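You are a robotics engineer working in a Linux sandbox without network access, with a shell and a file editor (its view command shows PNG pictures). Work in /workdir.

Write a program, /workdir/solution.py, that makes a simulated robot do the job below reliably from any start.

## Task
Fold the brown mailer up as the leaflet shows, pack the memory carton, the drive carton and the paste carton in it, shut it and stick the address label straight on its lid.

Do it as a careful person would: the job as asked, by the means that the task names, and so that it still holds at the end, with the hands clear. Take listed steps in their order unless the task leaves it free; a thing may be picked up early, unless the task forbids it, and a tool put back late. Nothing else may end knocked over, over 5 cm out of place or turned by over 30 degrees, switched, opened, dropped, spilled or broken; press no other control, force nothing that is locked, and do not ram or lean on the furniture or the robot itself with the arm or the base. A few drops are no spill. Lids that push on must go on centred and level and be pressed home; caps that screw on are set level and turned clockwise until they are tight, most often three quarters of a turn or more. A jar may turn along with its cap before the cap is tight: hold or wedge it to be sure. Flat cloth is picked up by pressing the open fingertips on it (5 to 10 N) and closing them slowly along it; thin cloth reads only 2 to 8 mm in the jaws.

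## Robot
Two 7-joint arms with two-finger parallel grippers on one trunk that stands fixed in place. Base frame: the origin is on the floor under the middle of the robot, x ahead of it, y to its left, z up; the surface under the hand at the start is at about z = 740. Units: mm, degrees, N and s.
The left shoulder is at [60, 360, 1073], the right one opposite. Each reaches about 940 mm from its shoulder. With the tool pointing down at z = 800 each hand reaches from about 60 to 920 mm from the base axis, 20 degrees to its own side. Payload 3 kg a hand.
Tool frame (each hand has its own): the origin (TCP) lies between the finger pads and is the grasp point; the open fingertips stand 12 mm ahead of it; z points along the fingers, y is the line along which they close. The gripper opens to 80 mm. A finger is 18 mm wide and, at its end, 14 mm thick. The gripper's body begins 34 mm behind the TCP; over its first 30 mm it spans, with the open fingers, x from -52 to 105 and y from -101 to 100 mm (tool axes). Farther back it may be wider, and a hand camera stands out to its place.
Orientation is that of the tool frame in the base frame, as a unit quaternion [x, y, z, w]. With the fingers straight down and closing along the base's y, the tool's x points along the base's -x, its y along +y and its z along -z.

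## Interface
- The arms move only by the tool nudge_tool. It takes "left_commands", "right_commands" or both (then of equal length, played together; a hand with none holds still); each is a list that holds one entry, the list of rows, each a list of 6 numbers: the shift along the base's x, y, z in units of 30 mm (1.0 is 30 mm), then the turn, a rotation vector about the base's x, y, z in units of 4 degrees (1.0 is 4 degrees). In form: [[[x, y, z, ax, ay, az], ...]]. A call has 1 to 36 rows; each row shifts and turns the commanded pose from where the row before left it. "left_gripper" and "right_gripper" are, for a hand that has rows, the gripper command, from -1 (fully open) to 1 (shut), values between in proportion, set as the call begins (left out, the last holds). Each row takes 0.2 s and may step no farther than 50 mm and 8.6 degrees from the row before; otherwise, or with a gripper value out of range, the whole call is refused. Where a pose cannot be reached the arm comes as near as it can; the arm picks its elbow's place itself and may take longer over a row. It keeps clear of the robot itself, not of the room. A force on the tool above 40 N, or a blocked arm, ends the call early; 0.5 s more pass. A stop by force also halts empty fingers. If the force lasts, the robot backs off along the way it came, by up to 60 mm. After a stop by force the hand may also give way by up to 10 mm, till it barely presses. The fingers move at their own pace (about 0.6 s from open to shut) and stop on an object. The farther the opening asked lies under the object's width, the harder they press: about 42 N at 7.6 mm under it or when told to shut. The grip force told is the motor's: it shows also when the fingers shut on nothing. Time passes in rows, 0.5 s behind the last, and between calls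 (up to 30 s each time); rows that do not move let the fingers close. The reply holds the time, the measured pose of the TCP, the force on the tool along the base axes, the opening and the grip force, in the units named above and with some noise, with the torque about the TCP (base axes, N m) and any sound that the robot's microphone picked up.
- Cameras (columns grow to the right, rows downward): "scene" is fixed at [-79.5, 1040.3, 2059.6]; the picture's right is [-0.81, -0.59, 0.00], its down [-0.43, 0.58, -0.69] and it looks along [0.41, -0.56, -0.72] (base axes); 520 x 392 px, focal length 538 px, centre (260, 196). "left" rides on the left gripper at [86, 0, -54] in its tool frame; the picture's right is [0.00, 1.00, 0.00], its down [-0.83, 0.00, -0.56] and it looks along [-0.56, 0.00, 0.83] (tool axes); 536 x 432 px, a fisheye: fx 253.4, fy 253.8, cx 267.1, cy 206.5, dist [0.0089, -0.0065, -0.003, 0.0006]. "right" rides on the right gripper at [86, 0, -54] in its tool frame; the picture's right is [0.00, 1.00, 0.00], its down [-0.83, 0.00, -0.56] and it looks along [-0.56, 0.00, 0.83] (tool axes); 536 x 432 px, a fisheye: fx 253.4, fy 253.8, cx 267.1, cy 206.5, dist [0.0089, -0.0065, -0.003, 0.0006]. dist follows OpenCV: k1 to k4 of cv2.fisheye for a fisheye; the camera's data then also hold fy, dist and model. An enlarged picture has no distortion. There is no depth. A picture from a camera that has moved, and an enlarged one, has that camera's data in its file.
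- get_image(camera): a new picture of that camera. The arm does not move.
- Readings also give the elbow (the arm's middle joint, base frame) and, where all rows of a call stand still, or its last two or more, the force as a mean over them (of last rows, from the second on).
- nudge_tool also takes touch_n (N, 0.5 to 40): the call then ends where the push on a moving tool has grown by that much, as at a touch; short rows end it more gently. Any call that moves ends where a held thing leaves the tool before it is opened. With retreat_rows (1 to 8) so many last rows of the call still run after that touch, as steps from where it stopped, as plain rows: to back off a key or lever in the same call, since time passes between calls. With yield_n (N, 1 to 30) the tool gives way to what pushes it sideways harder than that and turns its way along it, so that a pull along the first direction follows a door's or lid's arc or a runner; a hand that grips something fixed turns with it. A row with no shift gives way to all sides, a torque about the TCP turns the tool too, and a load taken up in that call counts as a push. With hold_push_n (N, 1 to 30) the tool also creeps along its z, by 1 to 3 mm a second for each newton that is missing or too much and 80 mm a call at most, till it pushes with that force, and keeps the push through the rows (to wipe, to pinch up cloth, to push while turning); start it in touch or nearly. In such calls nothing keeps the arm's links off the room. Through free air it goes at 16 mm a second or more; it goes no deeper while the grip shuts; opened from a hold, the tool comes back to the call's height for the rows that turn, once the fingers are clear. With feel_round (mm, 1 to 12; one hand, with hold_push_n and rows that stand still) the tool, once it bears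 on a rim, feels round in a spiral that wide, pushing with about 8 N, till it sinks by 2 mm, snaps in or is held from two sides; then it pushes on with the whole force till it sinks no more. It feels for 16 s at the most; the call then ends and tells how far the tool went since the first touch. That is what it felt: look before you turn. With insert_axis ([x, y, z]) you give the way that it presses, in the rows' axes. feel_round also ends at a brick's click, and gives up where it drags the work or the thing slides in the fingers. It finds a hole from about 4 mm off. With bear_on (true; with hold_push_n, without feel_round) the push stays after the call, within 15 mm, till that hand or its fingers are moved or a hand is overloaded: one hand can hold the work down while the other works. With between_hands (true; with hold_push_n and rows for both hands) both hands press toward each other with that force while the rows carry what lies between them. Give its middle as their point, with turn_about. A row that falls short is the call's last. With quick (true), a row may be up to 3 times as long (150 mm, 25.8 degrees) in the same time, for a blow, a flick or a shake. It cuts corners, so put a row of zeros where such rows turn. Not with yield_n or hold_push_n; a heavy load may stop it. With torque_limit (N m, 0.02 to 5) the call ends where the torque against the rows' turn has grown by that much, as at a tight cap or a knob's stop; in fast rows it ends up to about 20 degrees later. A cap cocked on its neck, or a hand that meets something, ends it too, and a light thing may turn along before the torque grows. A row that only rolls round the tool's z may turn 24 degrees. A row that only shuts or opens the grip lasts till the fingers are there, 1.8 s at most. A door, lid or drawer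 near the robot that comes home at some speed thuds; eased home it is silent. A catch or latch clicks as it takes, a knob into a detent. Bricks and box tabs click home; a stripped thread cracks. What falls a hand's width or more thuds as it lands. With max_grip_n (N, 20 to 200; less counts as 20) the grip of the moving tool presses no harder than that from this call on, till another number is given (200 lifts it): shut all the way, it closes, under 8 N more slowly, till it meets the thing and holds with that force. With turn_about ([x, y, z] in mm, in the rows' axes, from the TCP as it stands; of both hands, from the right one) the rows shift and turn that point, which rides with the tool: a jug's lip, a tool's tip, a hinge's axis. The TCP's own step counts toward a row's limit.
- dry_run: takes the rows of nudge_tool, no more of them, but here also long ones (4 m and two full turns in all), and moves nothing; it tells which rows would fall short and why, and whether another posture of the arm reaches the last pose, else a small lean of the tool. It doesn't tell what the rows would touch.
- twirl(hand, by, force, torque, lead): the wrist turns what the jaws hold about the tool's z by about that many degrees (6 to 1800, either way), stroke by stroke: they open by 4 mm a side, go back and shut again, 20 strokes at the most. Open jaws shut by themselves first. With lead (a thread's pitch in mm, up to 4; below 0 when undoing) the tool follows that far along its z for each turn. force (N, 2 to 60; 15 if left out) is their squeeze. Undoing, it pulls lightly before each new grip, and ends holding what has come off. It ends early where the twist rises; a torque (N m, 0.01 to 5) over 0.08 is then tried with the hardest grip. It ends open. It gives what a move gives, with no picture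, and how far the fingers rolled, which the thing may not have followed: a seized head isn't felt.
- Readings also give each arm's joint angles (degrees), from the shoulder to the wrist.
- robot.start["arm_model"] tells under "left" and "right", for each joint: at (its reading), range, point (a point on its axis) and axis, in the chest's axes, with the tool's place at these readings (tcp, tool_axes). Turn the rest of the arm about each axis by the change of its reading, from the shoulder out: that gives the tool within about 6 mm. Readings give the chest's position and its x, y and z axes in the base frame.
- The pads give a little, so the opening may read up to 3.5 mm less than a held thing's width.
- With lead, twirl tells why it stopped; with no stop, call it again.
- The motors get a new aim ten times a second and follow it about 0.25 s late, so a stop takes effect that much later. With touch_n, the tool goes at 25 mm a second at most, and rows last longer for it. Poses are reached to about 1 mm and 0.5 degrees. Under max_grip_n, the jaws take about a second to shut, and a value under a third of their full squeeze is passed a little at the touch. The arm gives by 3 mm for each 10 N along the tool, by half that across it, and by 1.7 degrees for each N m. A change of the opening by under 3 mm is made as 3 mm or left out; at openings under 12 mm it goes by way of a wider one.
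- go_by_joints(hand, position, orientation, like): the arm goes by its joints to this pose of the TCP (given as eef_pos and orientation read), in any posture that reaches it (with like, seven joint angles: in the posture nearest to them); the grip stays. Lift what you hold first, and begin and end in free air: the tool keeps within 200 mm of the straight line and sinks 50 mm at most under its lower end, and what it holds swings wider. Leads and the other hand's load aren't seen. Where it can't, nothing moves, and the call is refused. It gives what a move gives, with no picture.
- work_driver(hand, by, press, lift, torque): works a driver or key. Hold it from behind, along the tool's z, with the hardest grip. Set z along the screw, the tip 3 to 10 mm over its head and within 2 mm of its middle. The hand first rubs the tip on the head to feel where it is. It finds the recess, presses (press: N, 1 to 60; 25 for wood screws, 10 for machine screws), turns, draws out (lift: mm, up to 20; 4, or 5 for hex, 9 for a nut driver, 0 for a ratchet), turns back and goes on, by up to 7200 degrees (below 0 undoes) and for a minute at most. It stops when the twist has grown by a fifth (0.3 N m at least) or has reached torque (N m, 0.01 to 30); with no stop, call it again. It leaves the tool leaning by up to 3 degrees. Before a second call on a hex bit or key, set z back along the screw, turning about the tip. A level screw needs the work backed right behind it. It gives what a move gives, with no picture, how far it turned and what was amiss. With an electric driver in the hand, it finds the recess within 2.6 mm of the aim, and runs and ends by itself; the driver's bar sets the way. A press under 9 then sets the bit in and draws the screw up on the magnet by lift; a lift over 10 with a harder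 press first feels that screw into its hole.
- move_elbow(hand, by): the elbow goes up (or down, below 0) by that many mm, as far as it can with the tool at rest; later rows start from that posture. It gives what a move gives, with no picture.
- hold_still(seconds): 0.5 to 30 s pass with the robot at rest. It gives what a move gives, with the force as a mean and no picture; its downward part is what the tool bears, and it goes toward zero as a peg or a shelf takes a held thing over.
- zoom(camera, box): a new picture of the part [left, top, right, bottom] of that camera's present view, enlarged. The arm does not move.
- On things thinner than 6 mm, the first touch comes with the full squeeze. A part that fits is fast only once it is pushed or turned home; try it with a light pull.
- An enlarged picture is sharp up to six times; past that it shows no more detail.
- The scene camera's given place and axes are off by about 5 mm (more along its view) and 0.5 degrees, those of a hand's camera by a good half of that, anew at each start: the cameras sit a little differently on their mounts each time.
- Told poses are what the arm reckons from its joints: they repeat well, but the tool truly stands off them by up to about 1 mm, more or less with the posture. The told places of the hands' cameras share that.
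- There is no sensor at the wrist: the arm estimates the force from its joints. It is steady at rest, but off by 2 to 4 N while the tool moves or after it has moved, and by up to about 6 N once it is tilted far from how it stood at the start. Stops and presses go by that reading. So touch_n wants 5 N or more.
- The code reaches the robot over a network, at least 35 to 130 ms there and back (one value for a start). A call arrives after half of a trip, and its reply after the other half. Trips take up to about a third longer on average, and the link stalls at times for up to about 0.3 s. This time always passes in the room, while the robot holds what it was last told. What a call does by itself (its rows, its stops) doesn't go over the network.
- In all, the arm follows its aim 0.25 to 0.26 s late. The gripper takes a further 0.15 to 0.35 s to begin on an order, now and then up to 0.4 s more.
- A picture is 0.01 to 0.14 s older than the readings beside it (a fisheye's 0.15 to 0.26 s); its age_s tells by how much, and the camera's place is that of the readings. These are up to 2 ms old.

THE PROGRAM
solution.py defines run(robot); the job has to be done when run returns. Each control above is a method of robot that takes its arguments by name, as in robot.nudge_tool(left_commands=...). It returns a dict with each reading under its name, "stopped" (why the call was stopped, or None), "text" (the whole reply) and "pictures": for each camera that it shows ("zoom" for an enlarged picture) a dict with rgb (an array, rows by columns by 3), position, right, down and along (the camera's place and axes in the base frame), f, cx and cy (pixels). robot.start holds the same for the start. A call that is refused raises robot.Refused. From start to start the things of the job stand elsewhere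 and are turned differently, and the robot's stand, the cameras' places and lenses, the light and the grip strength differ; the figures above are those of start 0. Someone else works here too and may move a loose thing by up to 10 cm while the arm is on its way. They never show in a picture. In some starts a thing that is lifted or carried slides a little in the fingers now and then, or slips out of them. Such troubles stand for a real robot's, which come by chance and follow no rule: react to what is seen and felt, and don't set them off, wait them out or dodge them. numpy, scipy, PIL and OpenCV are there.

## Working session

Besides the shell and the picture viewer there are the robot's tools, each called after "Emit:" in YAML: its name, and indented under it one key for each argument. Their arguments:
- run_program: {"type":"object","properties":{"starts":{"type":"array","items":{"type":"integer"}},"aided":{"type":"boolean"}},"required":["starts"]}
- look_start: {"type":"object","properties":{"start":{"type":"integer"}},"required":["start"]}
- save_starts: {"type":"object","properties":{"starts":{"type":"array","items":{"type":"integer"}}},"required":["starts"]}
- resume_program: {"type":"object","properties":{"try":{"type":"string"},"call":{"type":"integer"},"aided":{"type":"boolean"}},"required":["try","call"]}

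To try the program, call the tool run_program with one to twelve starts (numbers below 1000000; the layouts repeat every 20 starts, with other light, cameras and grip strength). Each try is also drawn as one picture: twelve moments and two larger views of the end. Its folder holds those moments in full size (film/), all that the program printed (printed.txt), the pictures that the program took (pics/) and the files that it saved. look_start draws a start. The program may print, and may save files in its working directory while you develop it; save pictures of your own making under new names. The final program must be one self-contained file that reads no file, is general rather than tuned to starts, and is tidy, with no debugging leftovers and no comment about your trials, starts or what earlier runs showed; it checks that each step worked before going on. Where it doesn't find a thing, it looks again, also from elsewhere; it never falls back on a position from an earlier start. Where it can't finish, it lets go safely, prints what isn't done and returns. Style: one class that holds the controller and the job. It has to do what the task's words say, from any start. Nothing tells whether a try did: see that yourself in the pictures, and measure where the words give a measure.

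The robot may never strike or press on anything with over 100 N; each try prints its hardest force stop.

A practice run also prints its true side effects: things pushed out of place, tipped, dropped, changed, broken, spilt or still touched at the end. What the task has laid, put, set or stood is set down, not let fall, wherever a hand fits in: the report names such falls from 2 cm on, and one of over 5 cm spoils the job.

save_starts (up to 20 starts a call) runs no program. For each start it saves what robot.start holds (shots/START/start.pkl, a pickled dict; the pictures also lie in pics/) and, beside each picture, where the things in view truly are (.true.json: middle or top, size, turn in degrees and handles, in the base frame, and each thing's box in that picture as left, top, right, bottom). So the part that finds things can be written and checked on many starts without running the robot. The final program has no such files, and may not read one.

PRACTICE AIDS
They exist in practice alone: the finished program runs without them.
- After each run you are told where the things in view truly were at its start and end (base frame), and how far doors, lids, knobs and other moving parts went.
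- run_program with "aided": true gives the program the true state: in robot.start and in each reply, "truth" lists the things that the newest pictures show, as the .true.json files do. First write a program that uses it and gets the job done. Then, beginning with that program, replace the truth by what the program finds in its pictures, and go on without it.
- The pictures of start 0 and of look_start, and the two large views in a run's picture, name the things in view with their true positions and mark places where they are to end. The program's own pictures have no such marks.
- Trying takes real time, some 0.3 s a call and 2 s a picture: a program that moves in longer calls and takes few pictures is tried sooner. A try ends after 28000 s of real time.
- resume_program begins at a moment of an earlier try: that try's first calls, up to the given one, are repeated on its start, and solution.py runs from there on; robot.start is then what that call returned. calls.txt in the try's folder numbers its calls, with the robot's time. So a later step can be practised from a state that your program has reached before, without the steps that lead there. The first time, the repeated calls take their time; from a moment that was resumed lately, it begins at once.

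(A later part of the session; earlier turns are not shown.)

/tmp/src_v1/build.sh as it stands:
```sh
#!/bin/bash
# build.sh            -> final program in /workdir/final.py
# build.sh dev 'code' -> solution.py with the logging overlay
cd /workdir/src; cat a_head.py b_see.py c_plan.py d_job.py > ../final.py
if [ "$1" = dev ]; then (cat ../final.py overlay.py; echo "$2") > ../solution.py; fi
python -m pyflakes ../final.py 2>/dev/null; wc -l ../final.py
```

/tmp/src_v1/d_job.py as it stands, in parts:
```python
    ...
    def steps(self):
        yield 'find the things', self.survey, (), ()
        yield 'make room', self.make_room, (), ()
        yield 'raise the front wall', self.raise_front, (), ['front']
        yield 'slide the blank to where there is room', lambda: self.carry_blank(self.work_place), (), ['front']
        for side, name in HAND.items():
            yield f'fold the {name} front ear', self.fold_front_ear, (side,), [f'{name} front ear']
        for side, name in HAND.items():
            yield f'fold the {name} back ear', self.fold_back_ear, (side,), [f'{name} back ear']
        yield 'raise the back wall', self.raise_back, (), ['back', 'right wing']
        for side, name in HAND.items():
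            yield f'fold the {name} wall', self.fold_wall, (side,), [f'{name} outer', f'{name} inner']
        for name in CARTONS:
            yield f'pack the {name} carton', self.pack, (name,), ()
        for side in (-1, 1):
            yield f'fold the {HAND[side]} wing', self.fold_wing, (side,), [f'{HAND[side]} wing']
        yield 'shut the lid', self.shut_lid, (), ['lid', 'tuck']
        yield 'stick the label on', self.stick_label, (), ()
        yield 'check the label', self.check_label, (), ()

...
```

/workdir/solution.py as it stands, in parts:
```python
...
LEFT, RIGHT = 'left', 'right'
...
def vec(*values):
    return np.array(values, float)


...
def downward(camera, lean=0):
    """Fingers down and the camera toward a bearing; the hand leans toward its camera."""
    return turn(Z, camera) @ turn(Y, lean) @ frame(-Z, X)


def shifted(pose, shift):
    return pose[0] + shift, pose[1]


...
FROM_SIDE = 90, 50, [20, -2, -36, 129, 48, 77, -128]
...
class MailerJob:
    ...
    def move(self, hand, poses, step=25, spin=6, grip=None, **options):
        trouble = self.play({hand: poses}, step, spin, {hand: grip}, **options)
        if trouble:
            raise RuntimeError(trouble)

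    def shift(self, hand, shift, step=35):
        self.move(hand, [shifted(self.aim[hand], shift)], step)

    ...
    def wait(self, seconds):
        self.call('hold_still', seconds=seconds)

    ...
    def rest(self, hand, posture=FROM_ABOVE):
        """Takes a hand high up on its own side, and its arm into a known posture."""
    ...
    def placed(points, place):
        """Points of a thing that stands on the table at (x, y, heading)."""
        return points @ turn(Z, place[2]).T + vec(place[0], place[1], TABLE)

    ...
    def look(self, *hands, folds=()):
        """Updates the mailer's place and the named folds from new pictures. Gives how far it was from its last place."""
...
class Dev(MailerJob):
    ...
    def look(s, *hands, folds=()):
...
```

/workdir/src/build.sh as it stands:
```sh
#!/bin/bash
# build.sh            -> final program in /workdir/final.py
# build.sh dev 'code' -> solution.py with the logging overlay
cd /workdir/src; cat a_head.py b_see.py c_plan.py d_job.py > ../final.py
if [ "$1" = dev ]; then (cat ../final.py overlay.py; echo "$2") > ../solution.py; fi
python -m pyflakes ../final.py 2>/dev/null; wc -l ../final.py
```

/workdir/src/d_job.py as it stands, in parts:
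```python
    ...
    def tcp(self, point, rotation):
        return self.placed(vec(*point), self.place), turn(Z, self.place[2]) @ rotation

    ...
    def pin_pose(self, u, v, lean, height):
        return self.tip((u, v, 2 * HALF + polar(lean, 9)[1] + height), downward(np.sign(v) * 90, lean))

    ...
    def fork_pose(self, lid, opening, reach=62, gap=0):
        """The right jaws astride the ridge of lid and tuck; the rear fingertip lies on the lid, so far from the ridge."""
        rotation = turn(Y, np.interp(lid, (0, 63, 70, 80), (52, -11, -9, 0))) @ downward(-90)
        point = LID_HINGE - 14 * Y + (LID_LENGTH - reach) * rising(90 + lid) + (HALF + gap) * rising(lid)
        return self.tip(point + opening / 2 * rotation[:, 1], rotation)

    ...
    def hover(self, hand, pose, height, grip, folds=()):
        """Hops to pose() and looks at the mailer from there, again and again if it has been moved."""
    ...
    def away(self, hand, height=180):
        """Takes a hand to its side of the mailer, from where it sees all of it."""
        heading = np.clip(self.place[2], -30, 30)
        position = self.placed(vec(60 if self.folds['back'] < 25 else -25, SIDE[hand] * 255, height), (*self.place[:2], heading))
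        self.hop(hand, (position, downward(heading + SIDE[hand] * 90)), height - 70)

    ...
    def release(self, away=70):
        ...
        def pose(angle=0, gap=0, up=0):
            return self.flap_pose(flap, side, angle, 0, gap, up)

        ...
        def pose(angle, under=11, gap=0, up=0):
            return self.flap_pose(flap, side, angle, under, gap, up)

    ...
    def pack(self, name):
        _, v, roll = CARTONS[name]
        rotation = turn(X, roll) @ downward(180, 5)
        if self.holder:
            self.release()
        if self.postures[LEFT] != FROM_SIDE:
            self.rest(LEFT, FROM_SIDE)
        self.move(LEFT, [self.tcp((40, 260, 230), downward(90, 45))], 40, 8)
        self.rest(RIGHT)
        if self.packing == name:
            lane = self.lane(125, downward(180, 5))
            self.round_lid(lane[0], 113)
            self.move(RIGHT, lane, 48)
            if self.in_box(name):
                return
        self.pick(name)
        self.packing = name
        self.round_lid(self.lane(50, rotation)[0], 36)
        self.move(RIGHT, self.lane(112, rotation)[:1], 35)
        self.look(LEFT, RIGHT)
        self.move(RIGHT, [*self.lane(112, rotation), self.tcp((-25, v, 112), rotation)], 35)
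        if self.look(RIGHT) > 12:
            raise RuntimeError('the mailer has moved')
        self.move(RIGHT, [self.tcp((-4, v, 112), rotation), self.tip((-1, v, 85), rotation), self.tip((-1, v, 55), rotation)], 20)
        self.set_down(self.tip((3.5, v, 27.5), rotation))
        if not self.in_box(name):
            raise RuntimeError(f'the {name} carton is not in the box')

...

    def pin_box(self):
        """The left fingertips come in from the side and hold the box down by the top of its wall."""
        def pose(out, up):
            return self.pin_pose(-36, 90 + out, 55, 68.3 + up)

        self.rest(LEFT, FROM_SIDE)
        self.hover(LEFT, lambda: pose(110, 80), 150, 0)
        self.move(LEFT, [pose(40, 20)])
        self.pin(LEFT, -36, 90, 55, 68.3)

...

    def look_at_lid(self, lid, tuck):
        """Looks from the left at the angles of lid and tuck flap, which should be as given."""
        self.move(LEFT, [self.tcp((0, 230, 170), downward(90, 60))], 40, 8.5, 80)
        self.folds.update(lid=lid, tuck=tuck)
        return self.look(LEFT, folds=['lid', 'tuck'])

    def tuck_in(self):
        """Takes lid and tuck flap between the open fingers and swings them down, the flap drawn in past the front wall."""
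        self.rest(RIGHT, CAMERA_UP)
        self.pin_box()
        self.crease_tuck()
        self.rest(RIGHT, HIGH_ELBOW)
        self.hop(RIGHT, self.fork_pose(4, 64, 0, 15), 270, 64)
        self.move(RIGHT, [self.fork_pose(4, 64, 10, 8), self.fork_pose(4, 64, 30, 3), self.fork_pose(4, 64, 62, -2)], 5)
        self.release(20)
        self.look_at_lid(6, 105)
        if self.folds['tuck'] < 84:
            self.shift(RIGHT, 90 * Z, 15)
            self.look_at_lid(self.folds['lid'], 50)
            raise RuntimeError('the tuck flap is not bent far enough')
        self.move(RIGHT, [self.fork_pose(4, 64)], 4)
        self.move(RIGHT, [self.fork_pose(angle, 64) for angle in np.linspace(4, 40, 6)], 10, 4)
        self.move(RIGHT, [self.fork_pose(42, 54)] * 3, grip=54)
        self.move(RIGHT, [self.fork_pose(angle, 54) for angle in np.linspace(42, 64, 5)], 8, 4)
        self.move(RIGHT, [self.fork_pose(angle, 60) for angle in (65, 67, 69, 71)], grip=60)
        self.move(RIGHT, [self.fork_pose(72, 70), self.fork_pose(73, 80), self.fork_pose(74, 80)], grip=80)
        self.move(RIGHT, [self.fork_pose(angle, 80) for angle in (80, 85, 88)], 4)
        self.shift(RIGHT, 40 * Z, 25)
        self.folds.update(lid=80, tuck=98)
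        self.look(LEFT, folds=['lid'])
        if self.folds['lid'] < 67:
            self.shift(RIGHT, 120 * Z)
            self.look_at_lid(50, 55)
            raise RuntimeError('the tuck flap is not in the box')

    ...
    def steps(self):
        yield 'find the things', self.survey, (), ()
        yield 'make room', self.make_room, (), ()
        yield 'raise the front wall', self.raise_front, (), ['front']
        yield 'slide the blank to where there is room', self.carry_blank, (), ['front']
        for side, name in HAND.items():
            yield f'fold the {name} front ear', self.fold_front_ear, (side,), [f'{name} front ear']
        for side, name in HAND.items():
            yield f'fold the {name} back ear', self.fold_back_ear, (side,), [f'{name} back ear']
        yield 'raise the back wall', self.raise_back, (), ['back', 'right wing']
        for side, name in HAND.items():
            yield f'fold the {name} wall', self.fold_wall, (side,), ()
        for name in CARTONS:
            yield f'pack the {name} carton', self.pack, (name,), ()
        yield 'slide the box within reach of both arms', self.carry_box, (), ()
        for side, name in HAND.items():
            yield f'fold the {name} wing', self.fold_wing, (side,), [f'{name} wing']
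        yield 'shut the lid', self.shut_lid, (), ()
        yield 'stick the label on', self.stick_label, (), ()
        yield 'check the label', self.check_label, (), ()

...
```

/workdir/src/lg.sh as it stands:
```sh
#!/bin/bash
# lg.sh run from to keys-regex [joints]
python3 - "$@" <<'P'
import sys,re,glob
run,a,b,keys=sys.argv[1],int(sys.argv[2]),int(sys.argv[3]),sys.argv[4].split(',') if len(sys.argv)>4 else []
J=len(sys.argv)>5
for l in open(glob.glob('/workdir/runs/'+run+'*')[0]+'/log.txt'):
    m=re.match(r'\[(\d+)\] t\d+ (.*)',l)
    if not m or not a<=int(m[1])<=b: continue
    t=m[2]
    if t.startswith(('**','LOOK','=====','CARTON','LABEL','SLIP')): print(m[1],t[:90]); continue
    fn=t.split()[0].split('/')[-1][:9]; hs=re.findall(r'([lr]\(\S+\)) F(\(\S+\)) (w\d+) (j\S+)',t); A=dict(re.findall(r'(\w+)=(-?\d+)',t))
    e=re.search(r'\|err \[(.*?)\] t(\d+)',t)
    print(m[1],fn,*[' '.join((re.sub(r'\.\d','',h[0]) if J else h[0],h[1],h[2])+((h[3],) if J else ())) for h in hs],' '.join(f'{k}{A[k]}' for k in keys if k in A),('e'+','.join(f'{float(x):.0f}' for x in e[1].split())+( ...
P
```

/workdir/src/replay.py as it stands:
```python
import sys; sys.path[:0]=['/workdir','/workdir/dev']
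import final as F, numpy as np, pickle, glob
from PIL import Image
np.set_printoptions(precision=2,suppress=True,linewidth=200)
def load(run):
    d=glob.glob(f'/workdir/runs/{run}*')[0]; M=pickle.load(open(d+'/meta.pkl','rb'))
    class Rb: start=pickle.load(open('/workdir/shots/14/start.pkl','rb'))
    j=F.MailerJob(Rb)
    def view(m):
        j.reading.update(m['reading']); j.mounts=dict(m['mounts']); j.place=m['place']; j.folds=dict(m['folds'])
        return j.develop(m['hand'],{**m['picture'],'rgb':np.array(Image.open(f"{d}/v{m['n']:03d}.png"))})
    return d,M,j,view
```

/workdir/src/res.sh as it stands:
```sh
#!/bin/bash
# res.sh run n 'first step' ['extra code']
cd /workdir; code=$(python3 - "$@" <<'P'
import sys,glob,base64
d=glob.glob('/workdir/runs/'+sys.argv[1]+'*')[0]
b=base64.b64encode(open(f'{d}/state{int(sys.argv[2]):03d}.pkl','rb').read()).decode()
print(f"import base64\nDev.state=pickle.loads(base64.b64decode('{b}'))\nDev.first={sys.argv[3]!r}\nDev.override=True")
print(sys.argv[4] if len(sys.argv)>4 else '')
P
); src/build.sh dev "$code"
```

Emit:
resume_program:
  try: "082_start174"
  call: 489
  aided: true

```text
start 174: the program ran to its end; ended at 821 s after 49 calls; force stops 0; side effects: none; picture: runs/091_start174/film.png
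truly, at the start (base frame, mm): brown mailer middle [451.0, 35.0, 741.0], turned -82.0 degrees; memory carton middle [798.0, -246.0, 748.0], turned 85.0 degrees; brown mailer inside top [455.0, 36.0, 743.0], turned -82.0 degrees; drive carton middle [484.0, -247.0, 748.0], turned 158.0 degrees; paste carton middle [646.0, -228.0, 748.0], turned -40.0 degrees; address label middle [600.0, 312.0, 815.0], turned -72.0 degrees; brown mailer left back ear middle [522.0, 167.0, 741.0], turned to 0.0 degrees (shut 90.0, open 0.0); brown mailer left outer wall middle [432.0, 166.0, 741.0], turned to -0.0 degrees (shut 90.0, open 0.0); brown mailer left wall top middle [427.0, 203.0, 741.0], turned to 0.0 degrees (shut 90.0, open 0.0); brown mailer left lid wing middle [613.0, 172.0, 741.0], turned to 0.0 degrees (shut 90.0, open 0.0); brown mailer left inner wall middle [422.0, 240.0, 741.0], turned to 0.0 degrees (shut 90.0, open 0.0); brown mailer back wall middle [541.0, 48.0, 741.0], turned to -0.0 degrees (shut 90.0, open 0.0); label feeder middle [639.0, 325.0, 777.0], turned -72.0 degrees; brown mailer lid middle [629.0, 61.0, 741.0], turned to -0.0 degrees (shut 90.0, open 0.0); brown mailer left front ear middle [346.0, 141.0, 741.0], turned to -0.0 degrees (shut 90.0, open 0.0); brown mailer front wall middle [362.0, 22.0, 741.0], turned to -0.0 degrees (shut 90.0, open 0.0)
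truly, at the end (base frame, mm): address label middle [600.0, 312.0, 815.0], turned -72.0 degrees; brown mailer left wall top middle [485.0, 75.0, 810.0], turned to 87.4 degrees (shut 90.0, open 0.0); brown mailer right wall top middle [503.0, -115.0, 810.0], turned to 86.9 degrees (shut 90.0, open 0.0); brown mailer left outer wall middle [485.0, 78.0, 776.0], turned to 89.6 degrees (shut 90.0, open 0.0); brown mailer right outer wall middle [503.0, -118.0, 776.0], turned to 89.6 degrees (shut 90.0, open 0.0); brown mailer left inner wall middle [485.0, 71.0, 776.0], turned to 92.0 degrees (shut 90.0, open 0.0); brown mailer right inner wall middle [503.0, -111.0, 776.0], turned to 92.5 degrees (shut 90.0, open 0.0); label feeder middle [639.0, 325.0, 777.0], turned -72.0 degrees; brown mailer lid middle [494.0, -20.0, 807.0], turned to 91.4 degrees (shut 90.0, open 0.0); brown mailer front wall middle [437.0, -25.0, 775.0], turned to 89.3 degrees (shut 90.0, open 0.0)
truly, parts that move: brown mailer left back ear turns from 90 (shut) to 0 (open) degrees: 0 at the start, 0 to 0 on the way, 0 at the end; brown mailer left outer wall turns from 90 (shut) to 0 (open) degrees: -0 at the start, -0 to 90.4 on the way, 89.6 at the end; brown mailer left wall top turns from 90 (shut) to 0 (open) degrees: 0 at the start, 0 to 88.6 on the way, 87.4 at the end; brown mailer left lid wing turns from 90 (shut) to 0 (open) degrees: 0 at the start, 0 to 89.1 on the way, 89.1 at the end; brown mailer left inner wall turns from 90 (shut) to 0 (open) degrees: 0 at the start, 0 to 92.1 on the way, 92 at the end; brown mailer back wall turns from 90 (shut) to 0 (open) degrees: -0 at the start, -0 to 91.1 on the way, 91 at the end; brown mailer lid turns from 90 (shut) to 0 (open) degrees: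 -0 at the start, -0 to 91.5 on the way, 91.4 at the end; brown mailer left front ear turns from 90 (shut) to 0 (open) degrees: -0 at the start, -0 to -0 on the way, -0 at the end
538 calls, 1 notes
```

```bash
cd /workdir; src/lg.sh 091_start174 489 560 L,TF,e J | head -70
```

```text
489 ===== shut the lid
490 rest r(15,-294,300) (1,-2,2) w0 j-3,10,-15,126,65,96,-140  e-1,-1,0 
491 swing r(9,-342,309) (0,-1,2) w0 j5,-2,-22,129,48,77,52  e-1,-1,0 
492 rest l(69,237,307) (-1,-4,-0) w43 j-3,-6,18,129,3,56,-71  e-1,-1,0 
493 swing l(76,374,310) (-4,-2,2) w43 j8,-2,-25,129,48,77,-128  e-1,-1,0 
494 hop l(-36,209,165) (-1,-0,2) w0 j21,-0,-11,154,84,52,-146  e-1,-1,0 
496 LOOK ('left',) [0.92, 0.92] moved 2.2 err [-0.4 -0.5 -0.6]
497 pin_box l(-36,139,105) (-3,0,4) w0 j25,14,-6,146,99,50,-154  e-0,-0,-1 
498 pin l(-36,99,88) (-2,-1,2) w0 j28,19,-3,142,104,48,-155  e-0,-0,-1 
499 pin l(-35,98,85) (-8,-1,28) w0 j28,19,-3,141,105,49,-157  e-0,-0,-1 
500 bear l(-35,98,85) (-0,-1,24) w0 j28,19,-3,141,105,49,-157  e-0,-0,-1 
501 crease_tu r(50,-147,242) (1,-2,3) w40 j12,15,-10,128,80,82,36  e-0,-0,-1 
502 crease_tu r(50,-79,223) (-0,-2,4) w40 j16,18,-6,127,87,76,35  e-0,-0,-1 
503 grip r(50,-79,224) (1,-3,2) w3 j16,18,-6,127,87,76,35 L3 e1,-0,-1 
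504 crease_tu r(56,-79,224) (1,0,2) w3 j16,18,-6,126,86,77,37  e1,-0,-1 
505 push r(13,-79,180) (-1,1,10) w3 j13,21,-4,139,109,84,-68 TF88 e-0,-0,-2 
506 grip r(13,-79,180) (-2,0,10) w3 j13,21,-4,139,109,84,-68 TF88 e-0,-0,-2 
507 crease_tu r(19,-79,205) (1,-1,5) w3 j14,14,-3,138,103,74,-28 L2 TF53 e-0,-0,-2 
508 grip r(19,-79,204) (0,-2,3) w29 j14,14,-3,138,103,74,-28 TF48 e-0,-0,-2 
509 crease_tu r(-4,-185,221) (1,-2,2) w29 j6,9,-10,143,90,82,-27 TF48 e-0,-0,-2 
510 rest r(7,-290,299) (0,1,2) w29 j-2,4,-17,137,76,91,-17 TF48 e-0,-0,-2 
511 swing r(14,-342,310) (-2,-2,1) w29 j-10,-10,10,133,2,57,-92 TF48 e-0,-0,-2 
512 hop r(51,-13,281) (-4,-3,1) w63 j12,45,24,63,7,116,-57 TF48 e-0,-0,-2 
513 hop r(52,-12,212) (-2,-3,4) w63 j12,48,23,68,5,109,-60 TF48 e-0,-0,-2 
514 tuck_in r(40,-13,149) (-2,-1,8) w65 j12,50,22,75,4,101,-61 L5 TF106 e-0,-0,-2 
515 release l(-35,98,104) (-2,-2,2) w0 j28,16,-2,143,103,47,-153 L5 TF108 e-1,-1,-2 
516 look_at_l l(-0,230,169) (-3,-2,2) w80 j15,6,-13,147,81,62,-148 L5 TF108 e-1,-1,-2 
518 LOOK ('left',) [0.93, 0.94] moved 3.5 err [ 0.5 -0.2 -0.4] lid 9/5 tuck 103/108
519 tuck_in r(42,-13,148) (-2,-3,6) w64 j13,51,22,73,4,102,-62 L4 TF110 e0,-0,-0 
520 tuck_in r(-1,-13,126) (-2,-0,6) w64 j14,24,22,120,-4,49,-58 L35 TF112 e2,-0,-0 
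521 tuck_in r(1,-13,123) (-3,-1,8) w53 j14,24,22,120,-6,46,-57 L34 TF128 e4,-0,-0 
522 tuck_in r(-14,-13,101) (-3,-2,8) w54 j26,20,9,135,-29,18,-34 L56 TF128 e4,-0,1 
523 tuck_in r(-19,-13,97) (-2,-1,9) w61 j24,20,12,135,-25,20,-37 L62 TF118 e4,-0,1 
524 tuck_in r(-29,-12,94) (1,0,4) w80 j22,20,14,135,-22,22,-40 L66 TF105 e6,-0,-0 
525 tuck_in r(-31,-14,83) (-3,-2,5) w80 j18,22,18,132,-15,28,-47 L88 TF92 e6,1,1 
526 tuck_in r(-31,-15,121) (-0,1,1) w80 j16,17,21,132,-11,33,-50 L88 TF92 e6,1,1 
528 LOOK ('left',) [0.88, 0.91] moved 5.8 err [ 1.1 -0.2  0.8] lid 73/88
528 ** FOLD lid 73/88
529 hop r(-32,0,131) (-1,-1,0) w0 j18,16,22,132,-11,33,-48 L88 TF92 e1,-0,1 
530 shut_lid r(-31,0,88) (-2,-3,1) w0 j20,22,19,132,-16,28,-45 L88 TF92 e1,-0,1 
531 push r(-31,0,79) (-5,-6,17) w0 j20,23,18,132,-17,26,-44 L92 TF88 e1,-0,1 
532 shut_lid r(-31,0,158) (-0,-3,2) w0 j16,12,23,133,-9,36,-49 L91 TF88 e1,-0,1 
533 hop l(-24,254,179) (1,-3,-0) w80 j13,-9,5,154,1,34,-66 L91 TF88 e1,-0,1 
534 hop r(-25,-256,179) (-1,0,1) w0 j-1,-3,11,148,2,35,-86 L91 e1,-0,1 
538 LOOK ('left', 'right') [0.97, 0.97] moved 2.1 err [-0.1 -0.8  0.3] lid 92/91
538 ===== stick the label on
538 END L91 e-0,-1,0 
```

```bash
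cd /workdir; python3 - <<'P'
s=open('/workdir/src/d_job.py').read()
s=s.replace('''        self.shift(RIGHT, 40 * Z, 25)
        self.folds.update(lid=80, tuck=98)
        self.look(LEFT, folds=['lid'])
        if self.folds['lid'] < 67:
            self.shift(RIGHT, 120 * Z)
            self.look_at_lid(50, 55)
''','''        self.move(RIGHT, [shifted(self.aim[RIGHT], 40 * Z), shifted(self.aim[RIGHT], 150 * Z)])
        self.folds.update(lid=80, tuck=98)
        self.look(LEFT, folds=['lid'])
        if self.folds['lid'] < 62:
            self.look_at_lid(self.folds['lid'], 55)
''').replace("if self.folds['lid'] < 67:\n            self.tuck_in()","if self.folds['lid'] < 62:\n            self.tuck_in()")
s=s.replace('''        def pose(out, up):
            return self.pin_pose(-36, 90 + out, 55, 68.3 + up)

        self.rest(LEFT, FROM_SIDE)
        self.hover(LEFT, lambda: pose(110, 80), 150, 0)
        self.move(LEFT, [pose(40, 20)])
''','''        self.rest(LEFT, FROM_SIDE)
        self.hover(LEFT, lambda: self.pin_pose(20, 200, 55, 150), 150, 0)
        self.move(LEFT, [self.pin_pose(-36, 130, 55, 88)], 35)
''').replace("self.tcp((0, 230, 170), downward(90, 60))","self.tcp((20, 230, 170), downward(90, 60))")
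open('/workdir/src/d_job.py','w').write(s)
P
src/res.sh 082_start174 489 'shut the lid' "Dev.override=False; Dev.last='stick'"; python3 - <<'P'
s=open('/workdir/solution.py').read()
s=s.replace("        self.move(RIGHT, [self.fork_pose(4, 64)], 4)\n",
"""        if not hasattr(self, 'once'):
            self.once = 1
            self.shift(RIGHT, 30 * Z, 10)
            self.place = vec(*self.placed(vec(-28, 0, 0), self.place)[:2], self.place[2])
        self.move(RIGHT, [self.fork_pose(4, 64)], 4)
""")
open('/workdir/solution.py','w').write(s)
P
```

```text
1645 ../final.py
```

Emit:
resume_program:
  try: "082_start174"
  call: 489
  aided: true

```text
start 174: the program ran to its end; ended at 830 s after 50 calls; force stops 0; side effects: none; picture: runs/092_start174/film.png
truly, at the start (base frame, mm): brown mailer middle [451.0, 35.0, 741.0], turned -82.0 degrees; memory carton middle [798.0, -246.0, 748.0], turned 85.0 degrees; brown mailer inside top [455.0, 36.0, 743.0], turned -82.0 degrees; drive carton middle [484.0, -247.0, 748.0], turned 158.0 degrees; paste carton middle [646.0, -228.0, 748.0], turned -40.0 degrees; address label middle [600.0, 312.0, 815.0], turned -72.0 degrees; brown mailer left back ear middle [522.0, 167.0, 741.0], turned to 0.0 degrees (shut 90.0, open 0.0); brown mailer left outer wall middle [432.0, 166.0, 741.0], turned to -0.0 degrees (shut 90.0, open 0.0); brown mailer left wall top middle [427.0, 203.0, 741.0], turned to 0.0 degrees (shut 90.0, open 0.0); brown mailer left lid wing middle [613.0, 172.0, 741.0], turned to 0.0 degrees (shut 90.0, open 0.0); brown mailer left inner wall middle [422.0, 240.0, 741.0], turned to 0.0 degrees (shut 90.0, open 0.0); brown mailer back wall middle [541.0, 48.0,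 741.0], turned to -0.0 degrees (shut 90.0, open 0.0); label feeder middle [639.0, 325.0, 777.0], turned -72.0 degrees; brown mailer lid middle [629.0, 61.0, 741.0], turned to -0.0 degrees (shut 90.0, open 0.0); brown mailer left front ear middle [346.0, 141.0, 741.0], turned to -0.0 degrees (shut 90.0, open 0.0); brown mailer front wall middle [362.0, 22.0, 741.0], turned to -0.0 degrees (shut 90.0, open 0.0)
truly, at the end (base frame, mm): address label middle [600.0, 312.0, 815.0], turned -72.0 degrees; brown mailer left wall top middle [469.0, 73.0, 809.0], turned to 92.9 degrees (shut 90.0, open 0.0); brown mailer right wall top middle [483.0, -117.0, 810.0], turned to 86.9 degrees (shut 90.0, open 0.0); brown mailer left outer wall middle [468.0, 76.0, 776.0], turned to 89.6 degrees (shut 90.0, open 0.0); brown mailer right outer wall middle [483.0, -120.0, 776.0], turned to 89.6 degrees (shut 90.0, open 0.0); brown mailer left lid wing middle [471.0, 65.0, 782.0], turned to 89.1 degrees (shut 90.0, open 0.0); brown mailer left inner wall middle [469.0, 69.0, 776.0], turned to 86.5 degrees (shut 90.0, open 0.0); brown mailer right inner wall middle [483.0, -113.0, 776.0], turned to 92.5 degrees (shut 90.0, open 0.0); label feeder middle [639.0, 325.0, 777.0], turned -72.0 degrees; brown mailer lid middle [476.0, -22.0, 807.0], turned to 91.5 degrees (shut 90.0, open 0.0); brown mailer front wall middle [419.0, -26.0, 775.0], turned to 89.3 degrees (shut 90.0, open 0.0)
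truly, parts that move: brown mailer left back ear turns from 90 (shut) to 0 (open) degrees: 0 at the start, 0 to 0 on the way, 0 at the end; brown mailer left outer wall turns from 90 (shut) to 0 (open) degrees: -0 at the start, -0 to 90.4 on the way, 89.6 at the end; brown mailer left wall top turns from 90 (shut) to 0 (open) degrees: 0 at the start, 0 to 94.2 on the way, 92.9 at the end; brown mailer left lid wing turns from 90 (shut) to 0 (open) degrees: 0 at the start, 0 to 89.1 on the way, 89.1 at the end; brown mailer left inner wall turns from 90 (shut) to 0 (open) degrees: 0 at the start, 0 to 92.1 on the way, 86.5 at the end; brown mailer back wall turns from 90 (shut) to 0 (open) degrees: -0 at the start, -0 to 91.1 on the way, 90.9 at the end; brown mailer lid turns from 90 (shut) to 0 (open) degrees: -0 at the start, -0 to 91.5 on the way, 91.5 at the end; brown mailer left front ear turns from 90 (shut) to 0 (open) degrees: -0 at the start, -0 to -0 on the way, -0 at the end
539 calls, 2 notes
```

```bash
cd /workdir; src/lg.sh 092_start174 518 620 L,TF,e | grep -v 'rest\|swing\|let_go' | head -70
```

```text
518 LOOK ('left',) [0.94, 0.94] moved 1.8 err [ 0.3 -0.6 -0.5] lid 8/5 tuck 103/107
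519 tuck_in r(40.0,-14.2,178.7) (-2,-1,1) w64 L3 TF66 e0,-1,-0 
520 ** JUMP brown mailer [-17.  -2.   0.]
520 tuck_in r(42.6,-13.7,150.3) (-0,-2,7) w64 L12 TF98 e-11,-1,0 
521 tuck_in r(-2.2,-13.5,125.7) (-1,1,4) w64 L44 TF98 e-8,-1,0 
522 tuck_in r(0.4,-14.0,123.6) (-4,-4,7) w55 L44 TF114 e-7,-0,-0 
523 tuck_in r(-14.7,-14.0,99.6) (-3,-0,6) w56 L64 TF110 e-10,-0,0 
524 tuck_in r(-19.2,-14.0,95.6) (1,0,6) w60 L70 TF104 e-9,-0,0 
525 tuck_in r(-30.4,-13.9,92.6) (-0,-2,4) w80 L73 TF103 e-4,-0,2 
526 tuck_in r(-31.1,-13.5,85.8) (-2,-2,5) w80 L85 TF94 e-4,-0,2 
527 tuck_in r(-31.0,-13.5,234.6) (-2,-0,1) w80 L85 TF94 e-4,-0,2 
529 LOOK ('left',) [0.88, 0.91] moved 6.5 err [ 2.4 -0.2  1.9] lid 72/85
529 ** FOLD lid 72/85
530 hop r(-32.4,0.0,129.7) (-1,-1,4) w0 L85 TF94 e2,-0,2 
531 shut_lid r(-32.4,0.3,88.3) (-1,-2,3) w0 L86 TF94 e2,-0,2 
532 push r(-32.5,0.1,79.5) (-7,-2,18) w0 L92 TF88 e2,-0,2 
533 shut_lid r(-32.8,0.4,159.3) (-2,-1,0) w0 L92 TF88 e2,-0,2 
534 hop l(-24.5,254.2,179.0) (1,-2,-1) w80 L92 TF88 e2,-0,2 
535 hop r(-24.9,-254.7,179.8) (-1,-2,1) w0 L92 e2,-0,2 
539 LOOK ('left', 'right') [0.97, 0.97] moved 5.3 err [-0.6  1.2  0.5] lid 92/92
539 ===== stick the label on
539 END L92 e-1,1,0 
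```

```bash
cd /workdir; cat /tmp/ov.py | head -30; python3 /tmp/ov.py 092_start174:529 092_start174:518
```

```text
import sys; sys.path.insert(0,'/workdir/src')
from replay import *
from final import *
ims=[]
for a in sys.argv[1:]:
    r,n=a.split(':'); n=int(n); d,M,j,view=load(r); m=[m for m in M if m['n']==n][0]; v=view(m); t=m['truth']['brown mailer']; tp=vec(*t['centre'][:2],wrap(t['yaw']+90))
    im=np.array(Image.open(f'{d}/v{n:03d}.png').convert('RGB')); mk=np.dstack([v['card']*255*(.4+.6*v['seen'])]*3).astype(np.uint8); mk[...,2]=np.maximum(mk[...,2],90*(1-v['seen']))
    for f in j.mailer_shape(tp,v,j.folds): cv2.polylines(mk,[np.round(j.project(v,f)*8).astype(np.int32)],True,(255,0,0),1,cv2.LINE_AA,3)
    ims.append(np.hstack([im,mk]))
Image.fromarray(np.vstack(ims)).save('/tmp/o.png')
```

View /tmp/o.png

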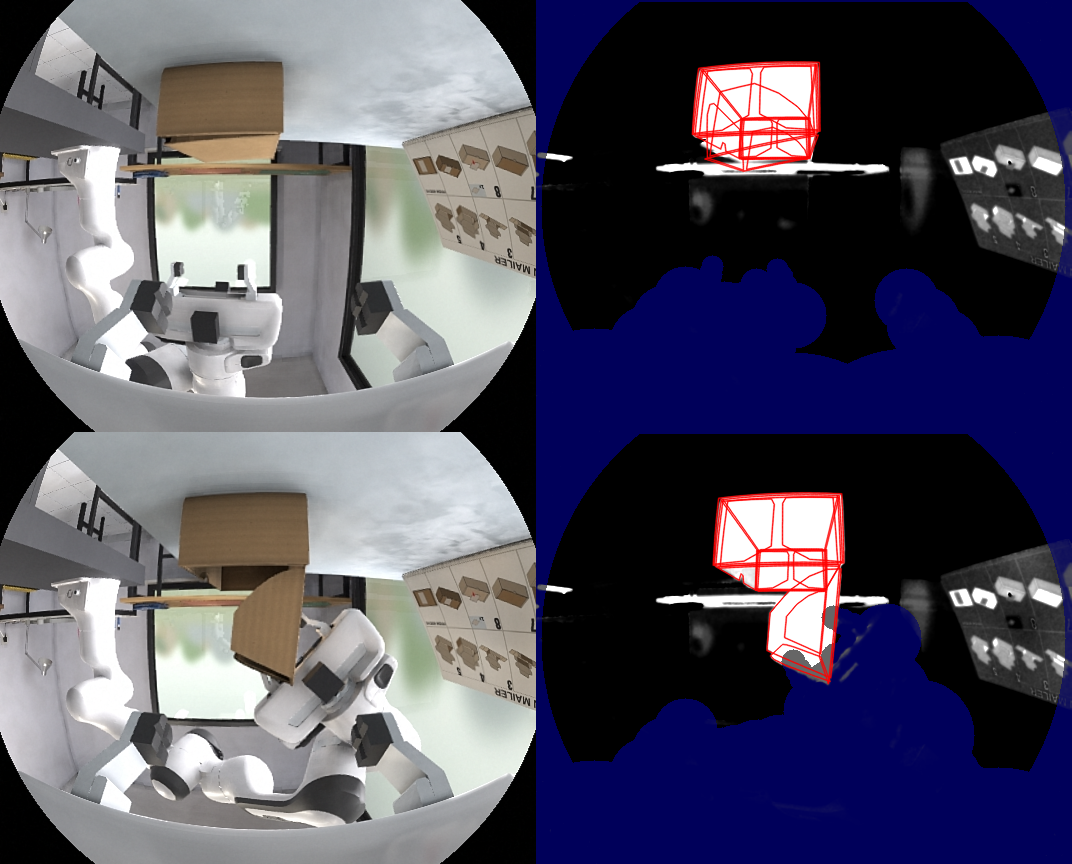

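```bash
cd /workdir; python3 - <<'P'
s=open('/workdir/src/d_job.py').read()
s=s.replace('''        self.folds.update(lid=80, tuck=98)
        self.look(LEFT, folds=['lid'])
''','''        self.folds.update(lid=80, tuck=98)
        self.away(LEFT)
        self.look(LEFT, folds=['lid'])
''')
open('/workdir/src/d_job.py','w').write(s)
P
src/res.sh 082_start174 489 'shut the lid' "Dev.override=False; Dev.last='stick'"; python3 - <<'P'
s=open('/workdir/solution.py').read()
a=s.index("        self.move(RIGHT, [self.fork_pose(4, 64)], 4)\n"); b=s.index("        self.move(RIGHT, [shifted(self.aim[RIGHT], 40 * Z), shifted(self.aim[RIGHT], 150 * Z)])")
body=''.join('    '+l+'\n' for l in s[a:b].splitlines())
s=s[:a]+"""        if not hasattr(self, 'once'):
            self.once = 1
            self.move(RIGHT, [self.fork_pose(4, 80, 20)], 10, grip=80)
            self.move(RIGHT, [self.fork_pose(angle, 80, 20) for angle in np.linspace(4, 80, 12)], 10, 4)
        else:
"""+body+s[b:]
open('/workdir/solution.py','w').write(s)
P
```

```text
1646 ../final.py
```

Emit:
resume_program:
  try: "082_start174"
  call: 489
  aided: true

```text
start 174: the program ran to its end; ended at 940 s after 98 calls; force stops 1, the hardest at 48 N; side effects: none; picture: runs/093_start174/film.png
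truly, at the start (base frame, mm): brown mailer middle [451.0, 35.0, 741.0], turned -82.0 degrees; memory carton middle [798.0, -246.0, 748.0], turned 85.0 degrees; brown mailer inside top [455.0, 36.0, 743.0], turned -82.0 degrees; drive carton middle [484.0, -247.0, 748.0], turned 158.0 degrees; paste carton middle [646.0, -228.0, 748.0], turned -40.0 degrees; address label middle [600.0, 312.0, 815.0], turned -72.0 degrees; brown mailer left back ear middle [522.0, 167.0, 741.0], turned to 0.0 degrees (shut 90.0, open 0.0); brown mailer left outer wall middle [432.0, 166.0, 741.0], turned to -0.0 degrees (shut 90.0, open 0.0); brown mailer left wall top middle [427.0, 203.0, 741.0], turned to 0.0 degrees (shut 90.0, open 0.0); brown mailer left lid wing middle [613.0, 172.0, 741.0], turned to 0.0 degrees (shut 90.0, open 0.0); brown mailer left inner wall middle [422.0, 240.0, 741.0], turned to 0.0 degrees (shut 90.0, open 0.0); brown mailer back wall middle [541.0, 48.0, 741.0], turned to -0.0 degrees (shut 90.0, open 0.0); label feeder middle [639.0, 325.0, 777.0], turned -72.0 degrees; brown mailer lid middle [629.0, 61.0, 741.0], turned to -0.0 degrees (shut 90.0, open 0.0); brown mailer left front ear middle [346.0, 141.0, 741.0], turned to -0.0 degrees (shut 90.0, open 0.0); brown mailer front wall middle [362.0, 22.0, 741.0], turned to -0.0 degrees (shut 90.0, open 0.0)
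truly, at the end (base frame, mm): brown mailer middle [472.0, 19.0, 741.0], turned -73.0 degrees; memory carton middle [460.0, 64.0, 751.0], turned 16.0 degrees; brown mailer inside top [476.0, 20.0, 743.0], turned -73.0 degrees; drive carton middle [486.0, -26.0, 751.0], turned 15.0 degrees; paste carton middle [471.0, 17.0, 751.0], turned -166.0 degrees; address label middle [600.0, 312.0, 815.0], turned -72.0 degrees; label feeder middle [639.0, 325.0, 777.0], turned -72.0 degrees; brown mailer left lid wing middle [461.0, 108.0, 853.0], turned to 87.7 degrees (shut 90.0, open 0.0); brown mailer right lid wing middle [513.0, -60.0, 853.0], turned to 88.9 degrees (shut 90.0, open 0.0); brown mailer left wall top middle [444.0, 110.0, 809.0], turned to 92.9 degrees (shut 90.0, open 0.0); brown mailer tuck flap middle [464.0, 17.0, 919.0], turned to 61.2 degrees (shut 90.0, open 0.0); brown mailer right wall top middle [501.0, -72.0, 810.0], turned to 86.7 degrees (shut 90.0, open 0.0); brown mailer lid middle [510.0, 31.0, 862.0], turned to 18.9 degrees (shut 90.0, open 0.0); brown mailer left outer wall middle [443.0, 113.0, 776.0], turned to 89.6 degrees (shut 90.0, open 0.0); brown mailer left inner wall middle [445.0, 106.0, 776.0], turned to 86.5 degrees (shut 90.0, open 0.0); brown mailer right outer wall middle [502.0, -75.0, 776.0], turned to 89.6 degrees (shut 90.0, open 0.0)
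truly, parts that move: brown mailer left back ear turns from 90 (shut) to 0 (open) degrees: 0 at the start, 0 to 0 on the way, 0 at the end; brown mailer left outer wall turns from 90 (shut) to 0 (open) degrees: -0 at the start, -0 to 90.4 on the way, 89.6 at the end; brown mailer left wall top turns from 90 (shut) to 0 (open) degrees: 0 at the start, 0 to 94.6 on the way, 92.9 at the end; brown mailer left lid wing turns from 90 (shut) to 0 (open) degrees: 0 at the start, 0 to 100.6 on the way, 87.7 at the end; brown mailer left inner wall turns from 90 (shut) to 0 (open) degrees: 0 at the start, 0 to 92.1 on the way, 86.5 at the end; brown mailer back wall turns from 90 (shut) to 0 (open) degrees: -0 at the start, -0 to 91.1 on the way, 89.8 at the end; brown mailer lid turns from 90 (shut) to 0 (open) degrees: -0 at the start, -0 to 36.8 on the way, 18.9 at the end; brown mailer left front ear turns from 90 (shut) to 0 (open) degrees: -0 at the start, -0 to -0 on the way, -0 at the end
587 calls, 9 notes
```

```bash
cd /workdir; src/lg.sh 093_start174 518 620 L,TF,e | grep -v 'rest\|swing\|let_go' | head -70
```

```text
518 LOOK ('left',) [0.94, 0.94] moved 1.7 err [ 0.3 -0.8 -0.5] lid 7/4 tuck 105/108
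519 tuck_in r(34.0,-14.4,195.9) (-0,-0,2) w80 L2 TF61 e1,0,0 
520 ** JUMP brown mailer [-42.  -5.   0.]
520 tuck_in r(-63.9,-12.2,122.6) (-0,-1,5) w80 L36 TF63 e43,5,4 
520 ** STOP tuck_in row 22 (right hand): the force on the tool passed its limit at 4
520 ** FAIL shut the lid stopped in row 22 (right hand): the force on the tool passed its limi
529 hop l(-24.5,255.9,229.5) (1,-3,-1) w80 L19 TF61 e53,5,4 
530 hop r(-24.6,-255.1,229.6) (-3,-2,2) w80 L19 TF61 e53,5,4 
534 LOOK ('left', 'right') [0.38, 0.38, 0.91, 0.91] moved 59.2 err [-0.2 -0.8 -0.1]
539 hop l(19.8,209.9,166.3) (-2,1,1) w0 L19 TF61 e-0,-1,-0 
541 LOOK ('left',) [0.81, 0.81] moved 1.6 err [ 0.7 -1.  -0.5]
542 pin_box l(-35.4,140.1,104.0) (-2,-1,3) w0 L19 TF61 e1,-1,-0 
543 pin l(-36.5,100.5,89.1) (-2,-1,2) w0 L19 TF61 e1,-1,-0 
544 pin l(-35.7,99.0,84.6) (-6,-2,27) w0 L19 TF61 e1,-1,-0 
545 bear l(-35.7,99.0,84.6) (-2,-2,26) w0 L19 TF61 e1,-1,-0 
546 crease_tu r(-16.2,-147.9,154.1) (1,0,2) w40 L19 e1,-1,-0 
547 crease_tu r(1.3,-82.2,162.0) (1,-9,4) w40 L17 TF77 e-1,-2,-2 t4 
548 ** JUMP brown mailer [12.  9. -1.]
548 grip r(1.0,-80.4,161.3) (2,-3,3) w0 L27 TF81 e-13,-11,-10 t3 
548 ** FAIL shut the lid the tuck flap is not in the jaws
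549 ** JUMP brown mailer [-10.  11.  -6.]
557 hop l(-24.1,256.3,229.8) (2,-3,-1) w26 L19 TF61 e-10,-23,-10 
558 hop r(-25.3,-254.7,230.1) (-1,-2,-0) w26 L19 TF61 e-10,-23,-10 
562 LOOK ('left', 'right') [0.8, 0.8] moved 22.8 err [-12.3  -4.6  -7.7]
562 ** PLACE [-12.3  -4.6  -7.7]
567 hop l(20.5,211.6,168.4) (-2,-0,2) w0 L19 TF61 e-12,-5,-8 
569 LOOK ('left',) [0.86, 0.86] moved 21.1 err [-1.6 -1.3 -1.1]
570 hop l(20.4,210.9,167.4) (-1,-0,3) w0 L19 TF61 e-2,-1,-1 
572 LOOK ('left',) [0.82, 0.82] moved 1.4 err [-1.4 -0.3 -0.9]
573 pin_box l(-36.0,141.2,105.4) (-2,-2,3) w0 L19 TF61 e-1,-0,-1 
574 pin l(-36.1,100.7,89.9) (-2,0,2) w0 L19 TF61 e-1,-0,-1 
575 pin l(-35.8,100.0,84.8) (-7,-1,26) w0 L19 TF61 e-1,-0,-1 
576 bear l(-35.9,99.8,84.8) (0,0,25) w0 L19 TF61 e-1,-0,-1 
577 crease_tu r(-15.2,-149.2,154.2) (2,0,3) w40 L19 e-1,-0,-1 
578 crease_tu r(1.6,-83.5,161.7) (1,-7,6) w40 L16 TF74 e-2,-1,-2 t4 
579 grip r(1.3,-82.8,161.3) (2,-6,6) w0 L18 TF97 e-5,-4,-4 t4 
579 ** FAIL shut the lid the tuck flap is not in the jaws
580 ** JUMP brown mailer [ 5. 17. -7.]
587 END L19 TF61 e-15,-22,-6 
```

```bash
cd /workdir; python3 - <<'P'
s=open('/workdir/src/d_job.py').read()
s=s.replace('''        if self.folds['tuck'] < 84:
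            self.shift(RIGHT, 90 * Z, 15)
            self.look_at_lid(self.folds['lid'], 50)
''','''        if self.folds['tuck'] < 84:
''').replace('''        if self.folds['lid'] < 62:
            self.look_at_lid(self.folds['lid'], 55)
''','''        if self.folds['lid'] < 62:
''')
s=s.replace('''        self.hover(LEFT, lambda: self.pin_pose(20, 200, 55, 150), 150, 0)
        self.move(LEFT, [self.pin_pose(-36, 130, 55, 88)], 35)
''','''        self.hover(LEFT, self.side_view, 150, 80, ['lid', 'tuck'] if self.folds['tuck'] else [])
        self.move(LEFT, [self.pin_pose(-36, 130, 55, 88)], 35, grip=0)
''')
a=s.index("    def look_at_lid(self"); b=s.index("    def tuck_in(self)")
s=s[:a]+s[b:]
s=s.replace('''        self.look_at_lid(6, 105)
''','''        self.move(LEFT, [self.side_view()], 40, grip=80)
        self.folds.update(lid=6, tuck=105)
        self.look(LEFT, folds=['lid', 'tuck'])
''')
s=s.replace('''    def pin_box(self):
''','''    def side_view(self):
        """From where the left camera sees how the lid and its tuck flap stand."""
        return self.tcp((20, 230, 170), downward(90, 60))

    def pin_box(self):
''')
s=s.replace("yield 'shut the lid', self.shut_lid, (), ()","yield 'shut the lid', self.shut_lid, (), ['lid', 'tuck']")
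open('/workdir/src/d_job.py','w').write(s)
P
src/res.sh 082_start174 489 'shut the lid' "Dev.override=False; Dev.last='stick'"; python3 - <<'P'
s=open('/workdir/solution.py').read()
s=s.replace("        self.release(20)\n","""        if not hasattr(self, 'once'):
            self.once = 1
            self.move(RIGHT, [self.fork_pose(4, 64, 0, 20)], 10)
            self.move(RIGHT, [self.fork_pose(4, 0, 0, 25), self.fork_pose(4, 0, 25, 25)], 10, grip=0)
            self.move(RIGHT, [self.fork_pose(angle, 0, 25, 6) for angle in np.linspace(4, 76, 12)], 10, 4)
            self.wait(2)
            self.move(RIGHT, [self.fork_pose(angle, 0, 25, 6) for angle in np.linspace(76, 35, 6)], 10, 4)
            self.release(20)
            raise RuntimeError('test')
        self.release(20)
""")
open('/workdir/solution.py','w').write(s)
P
```

```text
1643 ../final.py
```

Emit:
resume_program:
  try: "082_start174"
  call: 489
  aided: true

```text
start 174: the program ran to its end; ended at 930 s after 97 calls; force stops 0; side effects: none; picture: runs/094_start174/film.png
truly, at the start (base frame, mm): brown mailer middle [451.0, 35.0, 741.0], turned -82.0 degrees; memory carton middle [798.0, -246.0, 748.0], turned 85.0 degrees; brown mailer inside top [455.0, 36.0, 743.0], turned -82.0 degrees; drive carton middle [484.0, -247.0, 748.0], turned 158.0 degrees; paste carton middle [646.0, -228.0, 748.0], turned -40.0 degrees; address label middle [600.0, 312.0, 815.0], turned -72.0 degrees; brown mailer left back ear middle [522.0, 167.0, 741.0], turned to 0.0 degrees (shut 90.0, open 0.0); brown mailer left outer wall middle [432.0, 166.0, 741.0], turned to -0.0 degrees (shut 90.0, open 0.0); brown mailer left wall top middle [427.0, 203.0, 741.0], turned to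 0.0 degrees (shut 90.0, open 0.0); brown mailer left lid wing middle [613.0, 172.0, 741.0], turned to 0.0 degrees (shut 90.0, open 0.0); brown mailer left inner wall middle [422.0, 240.0, 741.0], turned to 0.0 degrees (shut 90.0, open 0.0); brown mailer back wall middle [541.0, 48.0, 741.0], turned to -0.0 degrees (shut 90.0, open 0.0); label feeder middle [639.0, 325.0, 777.0], turned -72.0 degrees; brown mailer lid middle [629.0, 61.0, 741.0], turned to -0.0 degrees (shut 90.0, open 0.0); brown mailer left front ear middle [346.0, 141.0, 741.0], turned to -0.0 degrees (shut 90.0, open 0.0); brown mailer front wall middle [362.0, 22.0, 741.0], turned to -0.0 degrees (shut 90.0, open 0.0)
truly, at the end (base frame, mm): address label middle [600.0, 312.0, 815.0], turned -72.0 degrees; brown mailer left wall top middle [494.0, 71.0, 809.0], turned to 93.7 degrees (shut 90.0, open 0.0); brown mailer right wall top middle [494.0, -119.0, 810.0], turned to 86.8 degrees (shut 90.0, open 0.0); brown mailer left outer wall middle [494.0, 74.0, 776.0], turned to 89.6 degrees (shut 90.0, open 0.0); brown mailer right outer wall middle [494.0, -123.0, 776.0], turned to 89.6 degrees (shut 90.0, open 0.0); brown mailer left lid wing middle [495.0, 63.0, 782.0], turned to 89.1 degrees (shut 90.0, open 0.0); brown mailer left inner wall middle [494.0, 67.0, 776.0], turned to 85.7 degrees (shut 90.0, open 0.0); brown mailer right inner wall middle [494.0, -116.0, 776.0], turned to 92.6 degrees (shut 90.0, open 0.0); label feeder middle [639.0, 325.0, 777.0], turned -72.0 degrees; brown mailer lid middle [494.0, -24.0, 807.0], turned to 91.5 degrees (shut 90.0, open 0.0); brown mailer front wall middle [437.0, -24.0, 775.0], turned to 89.3 degrees (shut 90.0, open 0.0)
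truly, parts that move: brown mailer left back ear turns from 90 (shut) to 0 (open) degrees: 0 at the start, 0 to 0 on the way, 0 at the end; brown mailer left outer wall turns from 90 (shut) to 0 (open) degrees: -0 at the start, -0 to 90.4 on the way, 89.6 at the end; brown mailer left wall top turns from 90 (shut) to 0 (open) degrees: 0 at the start, 0 to 94.9 on the way, 93.7 at the end; brown mailer left lid wing turns from 90 (shut) to 0 (open) degrees: 0 at the start, 0 to 104.2 on the way, 89.1 at the end; brown mailer left inner wall turns from 90 (shut) to 0 (open) degrees: 0 at the start, 0 to 92.1 on the way, 85.7 at the end; brown mailer back wall turns from 90 (shut) to 0 (open) degrees: -0 at the start, -0 to 91.1 on the way, 90.9 at the end; brown mailer lid turns from 90 (shut) to 0 (open) degrees: -0 at the start, -16.2 to 91.5 on the way, 91.5 at the end; brown mailer left front ear turns from 90 (shut) to 0 (open) degrees: -0 at the start, -0 to -0 on the way, -0 at the end
586 calls, 1 notes
```

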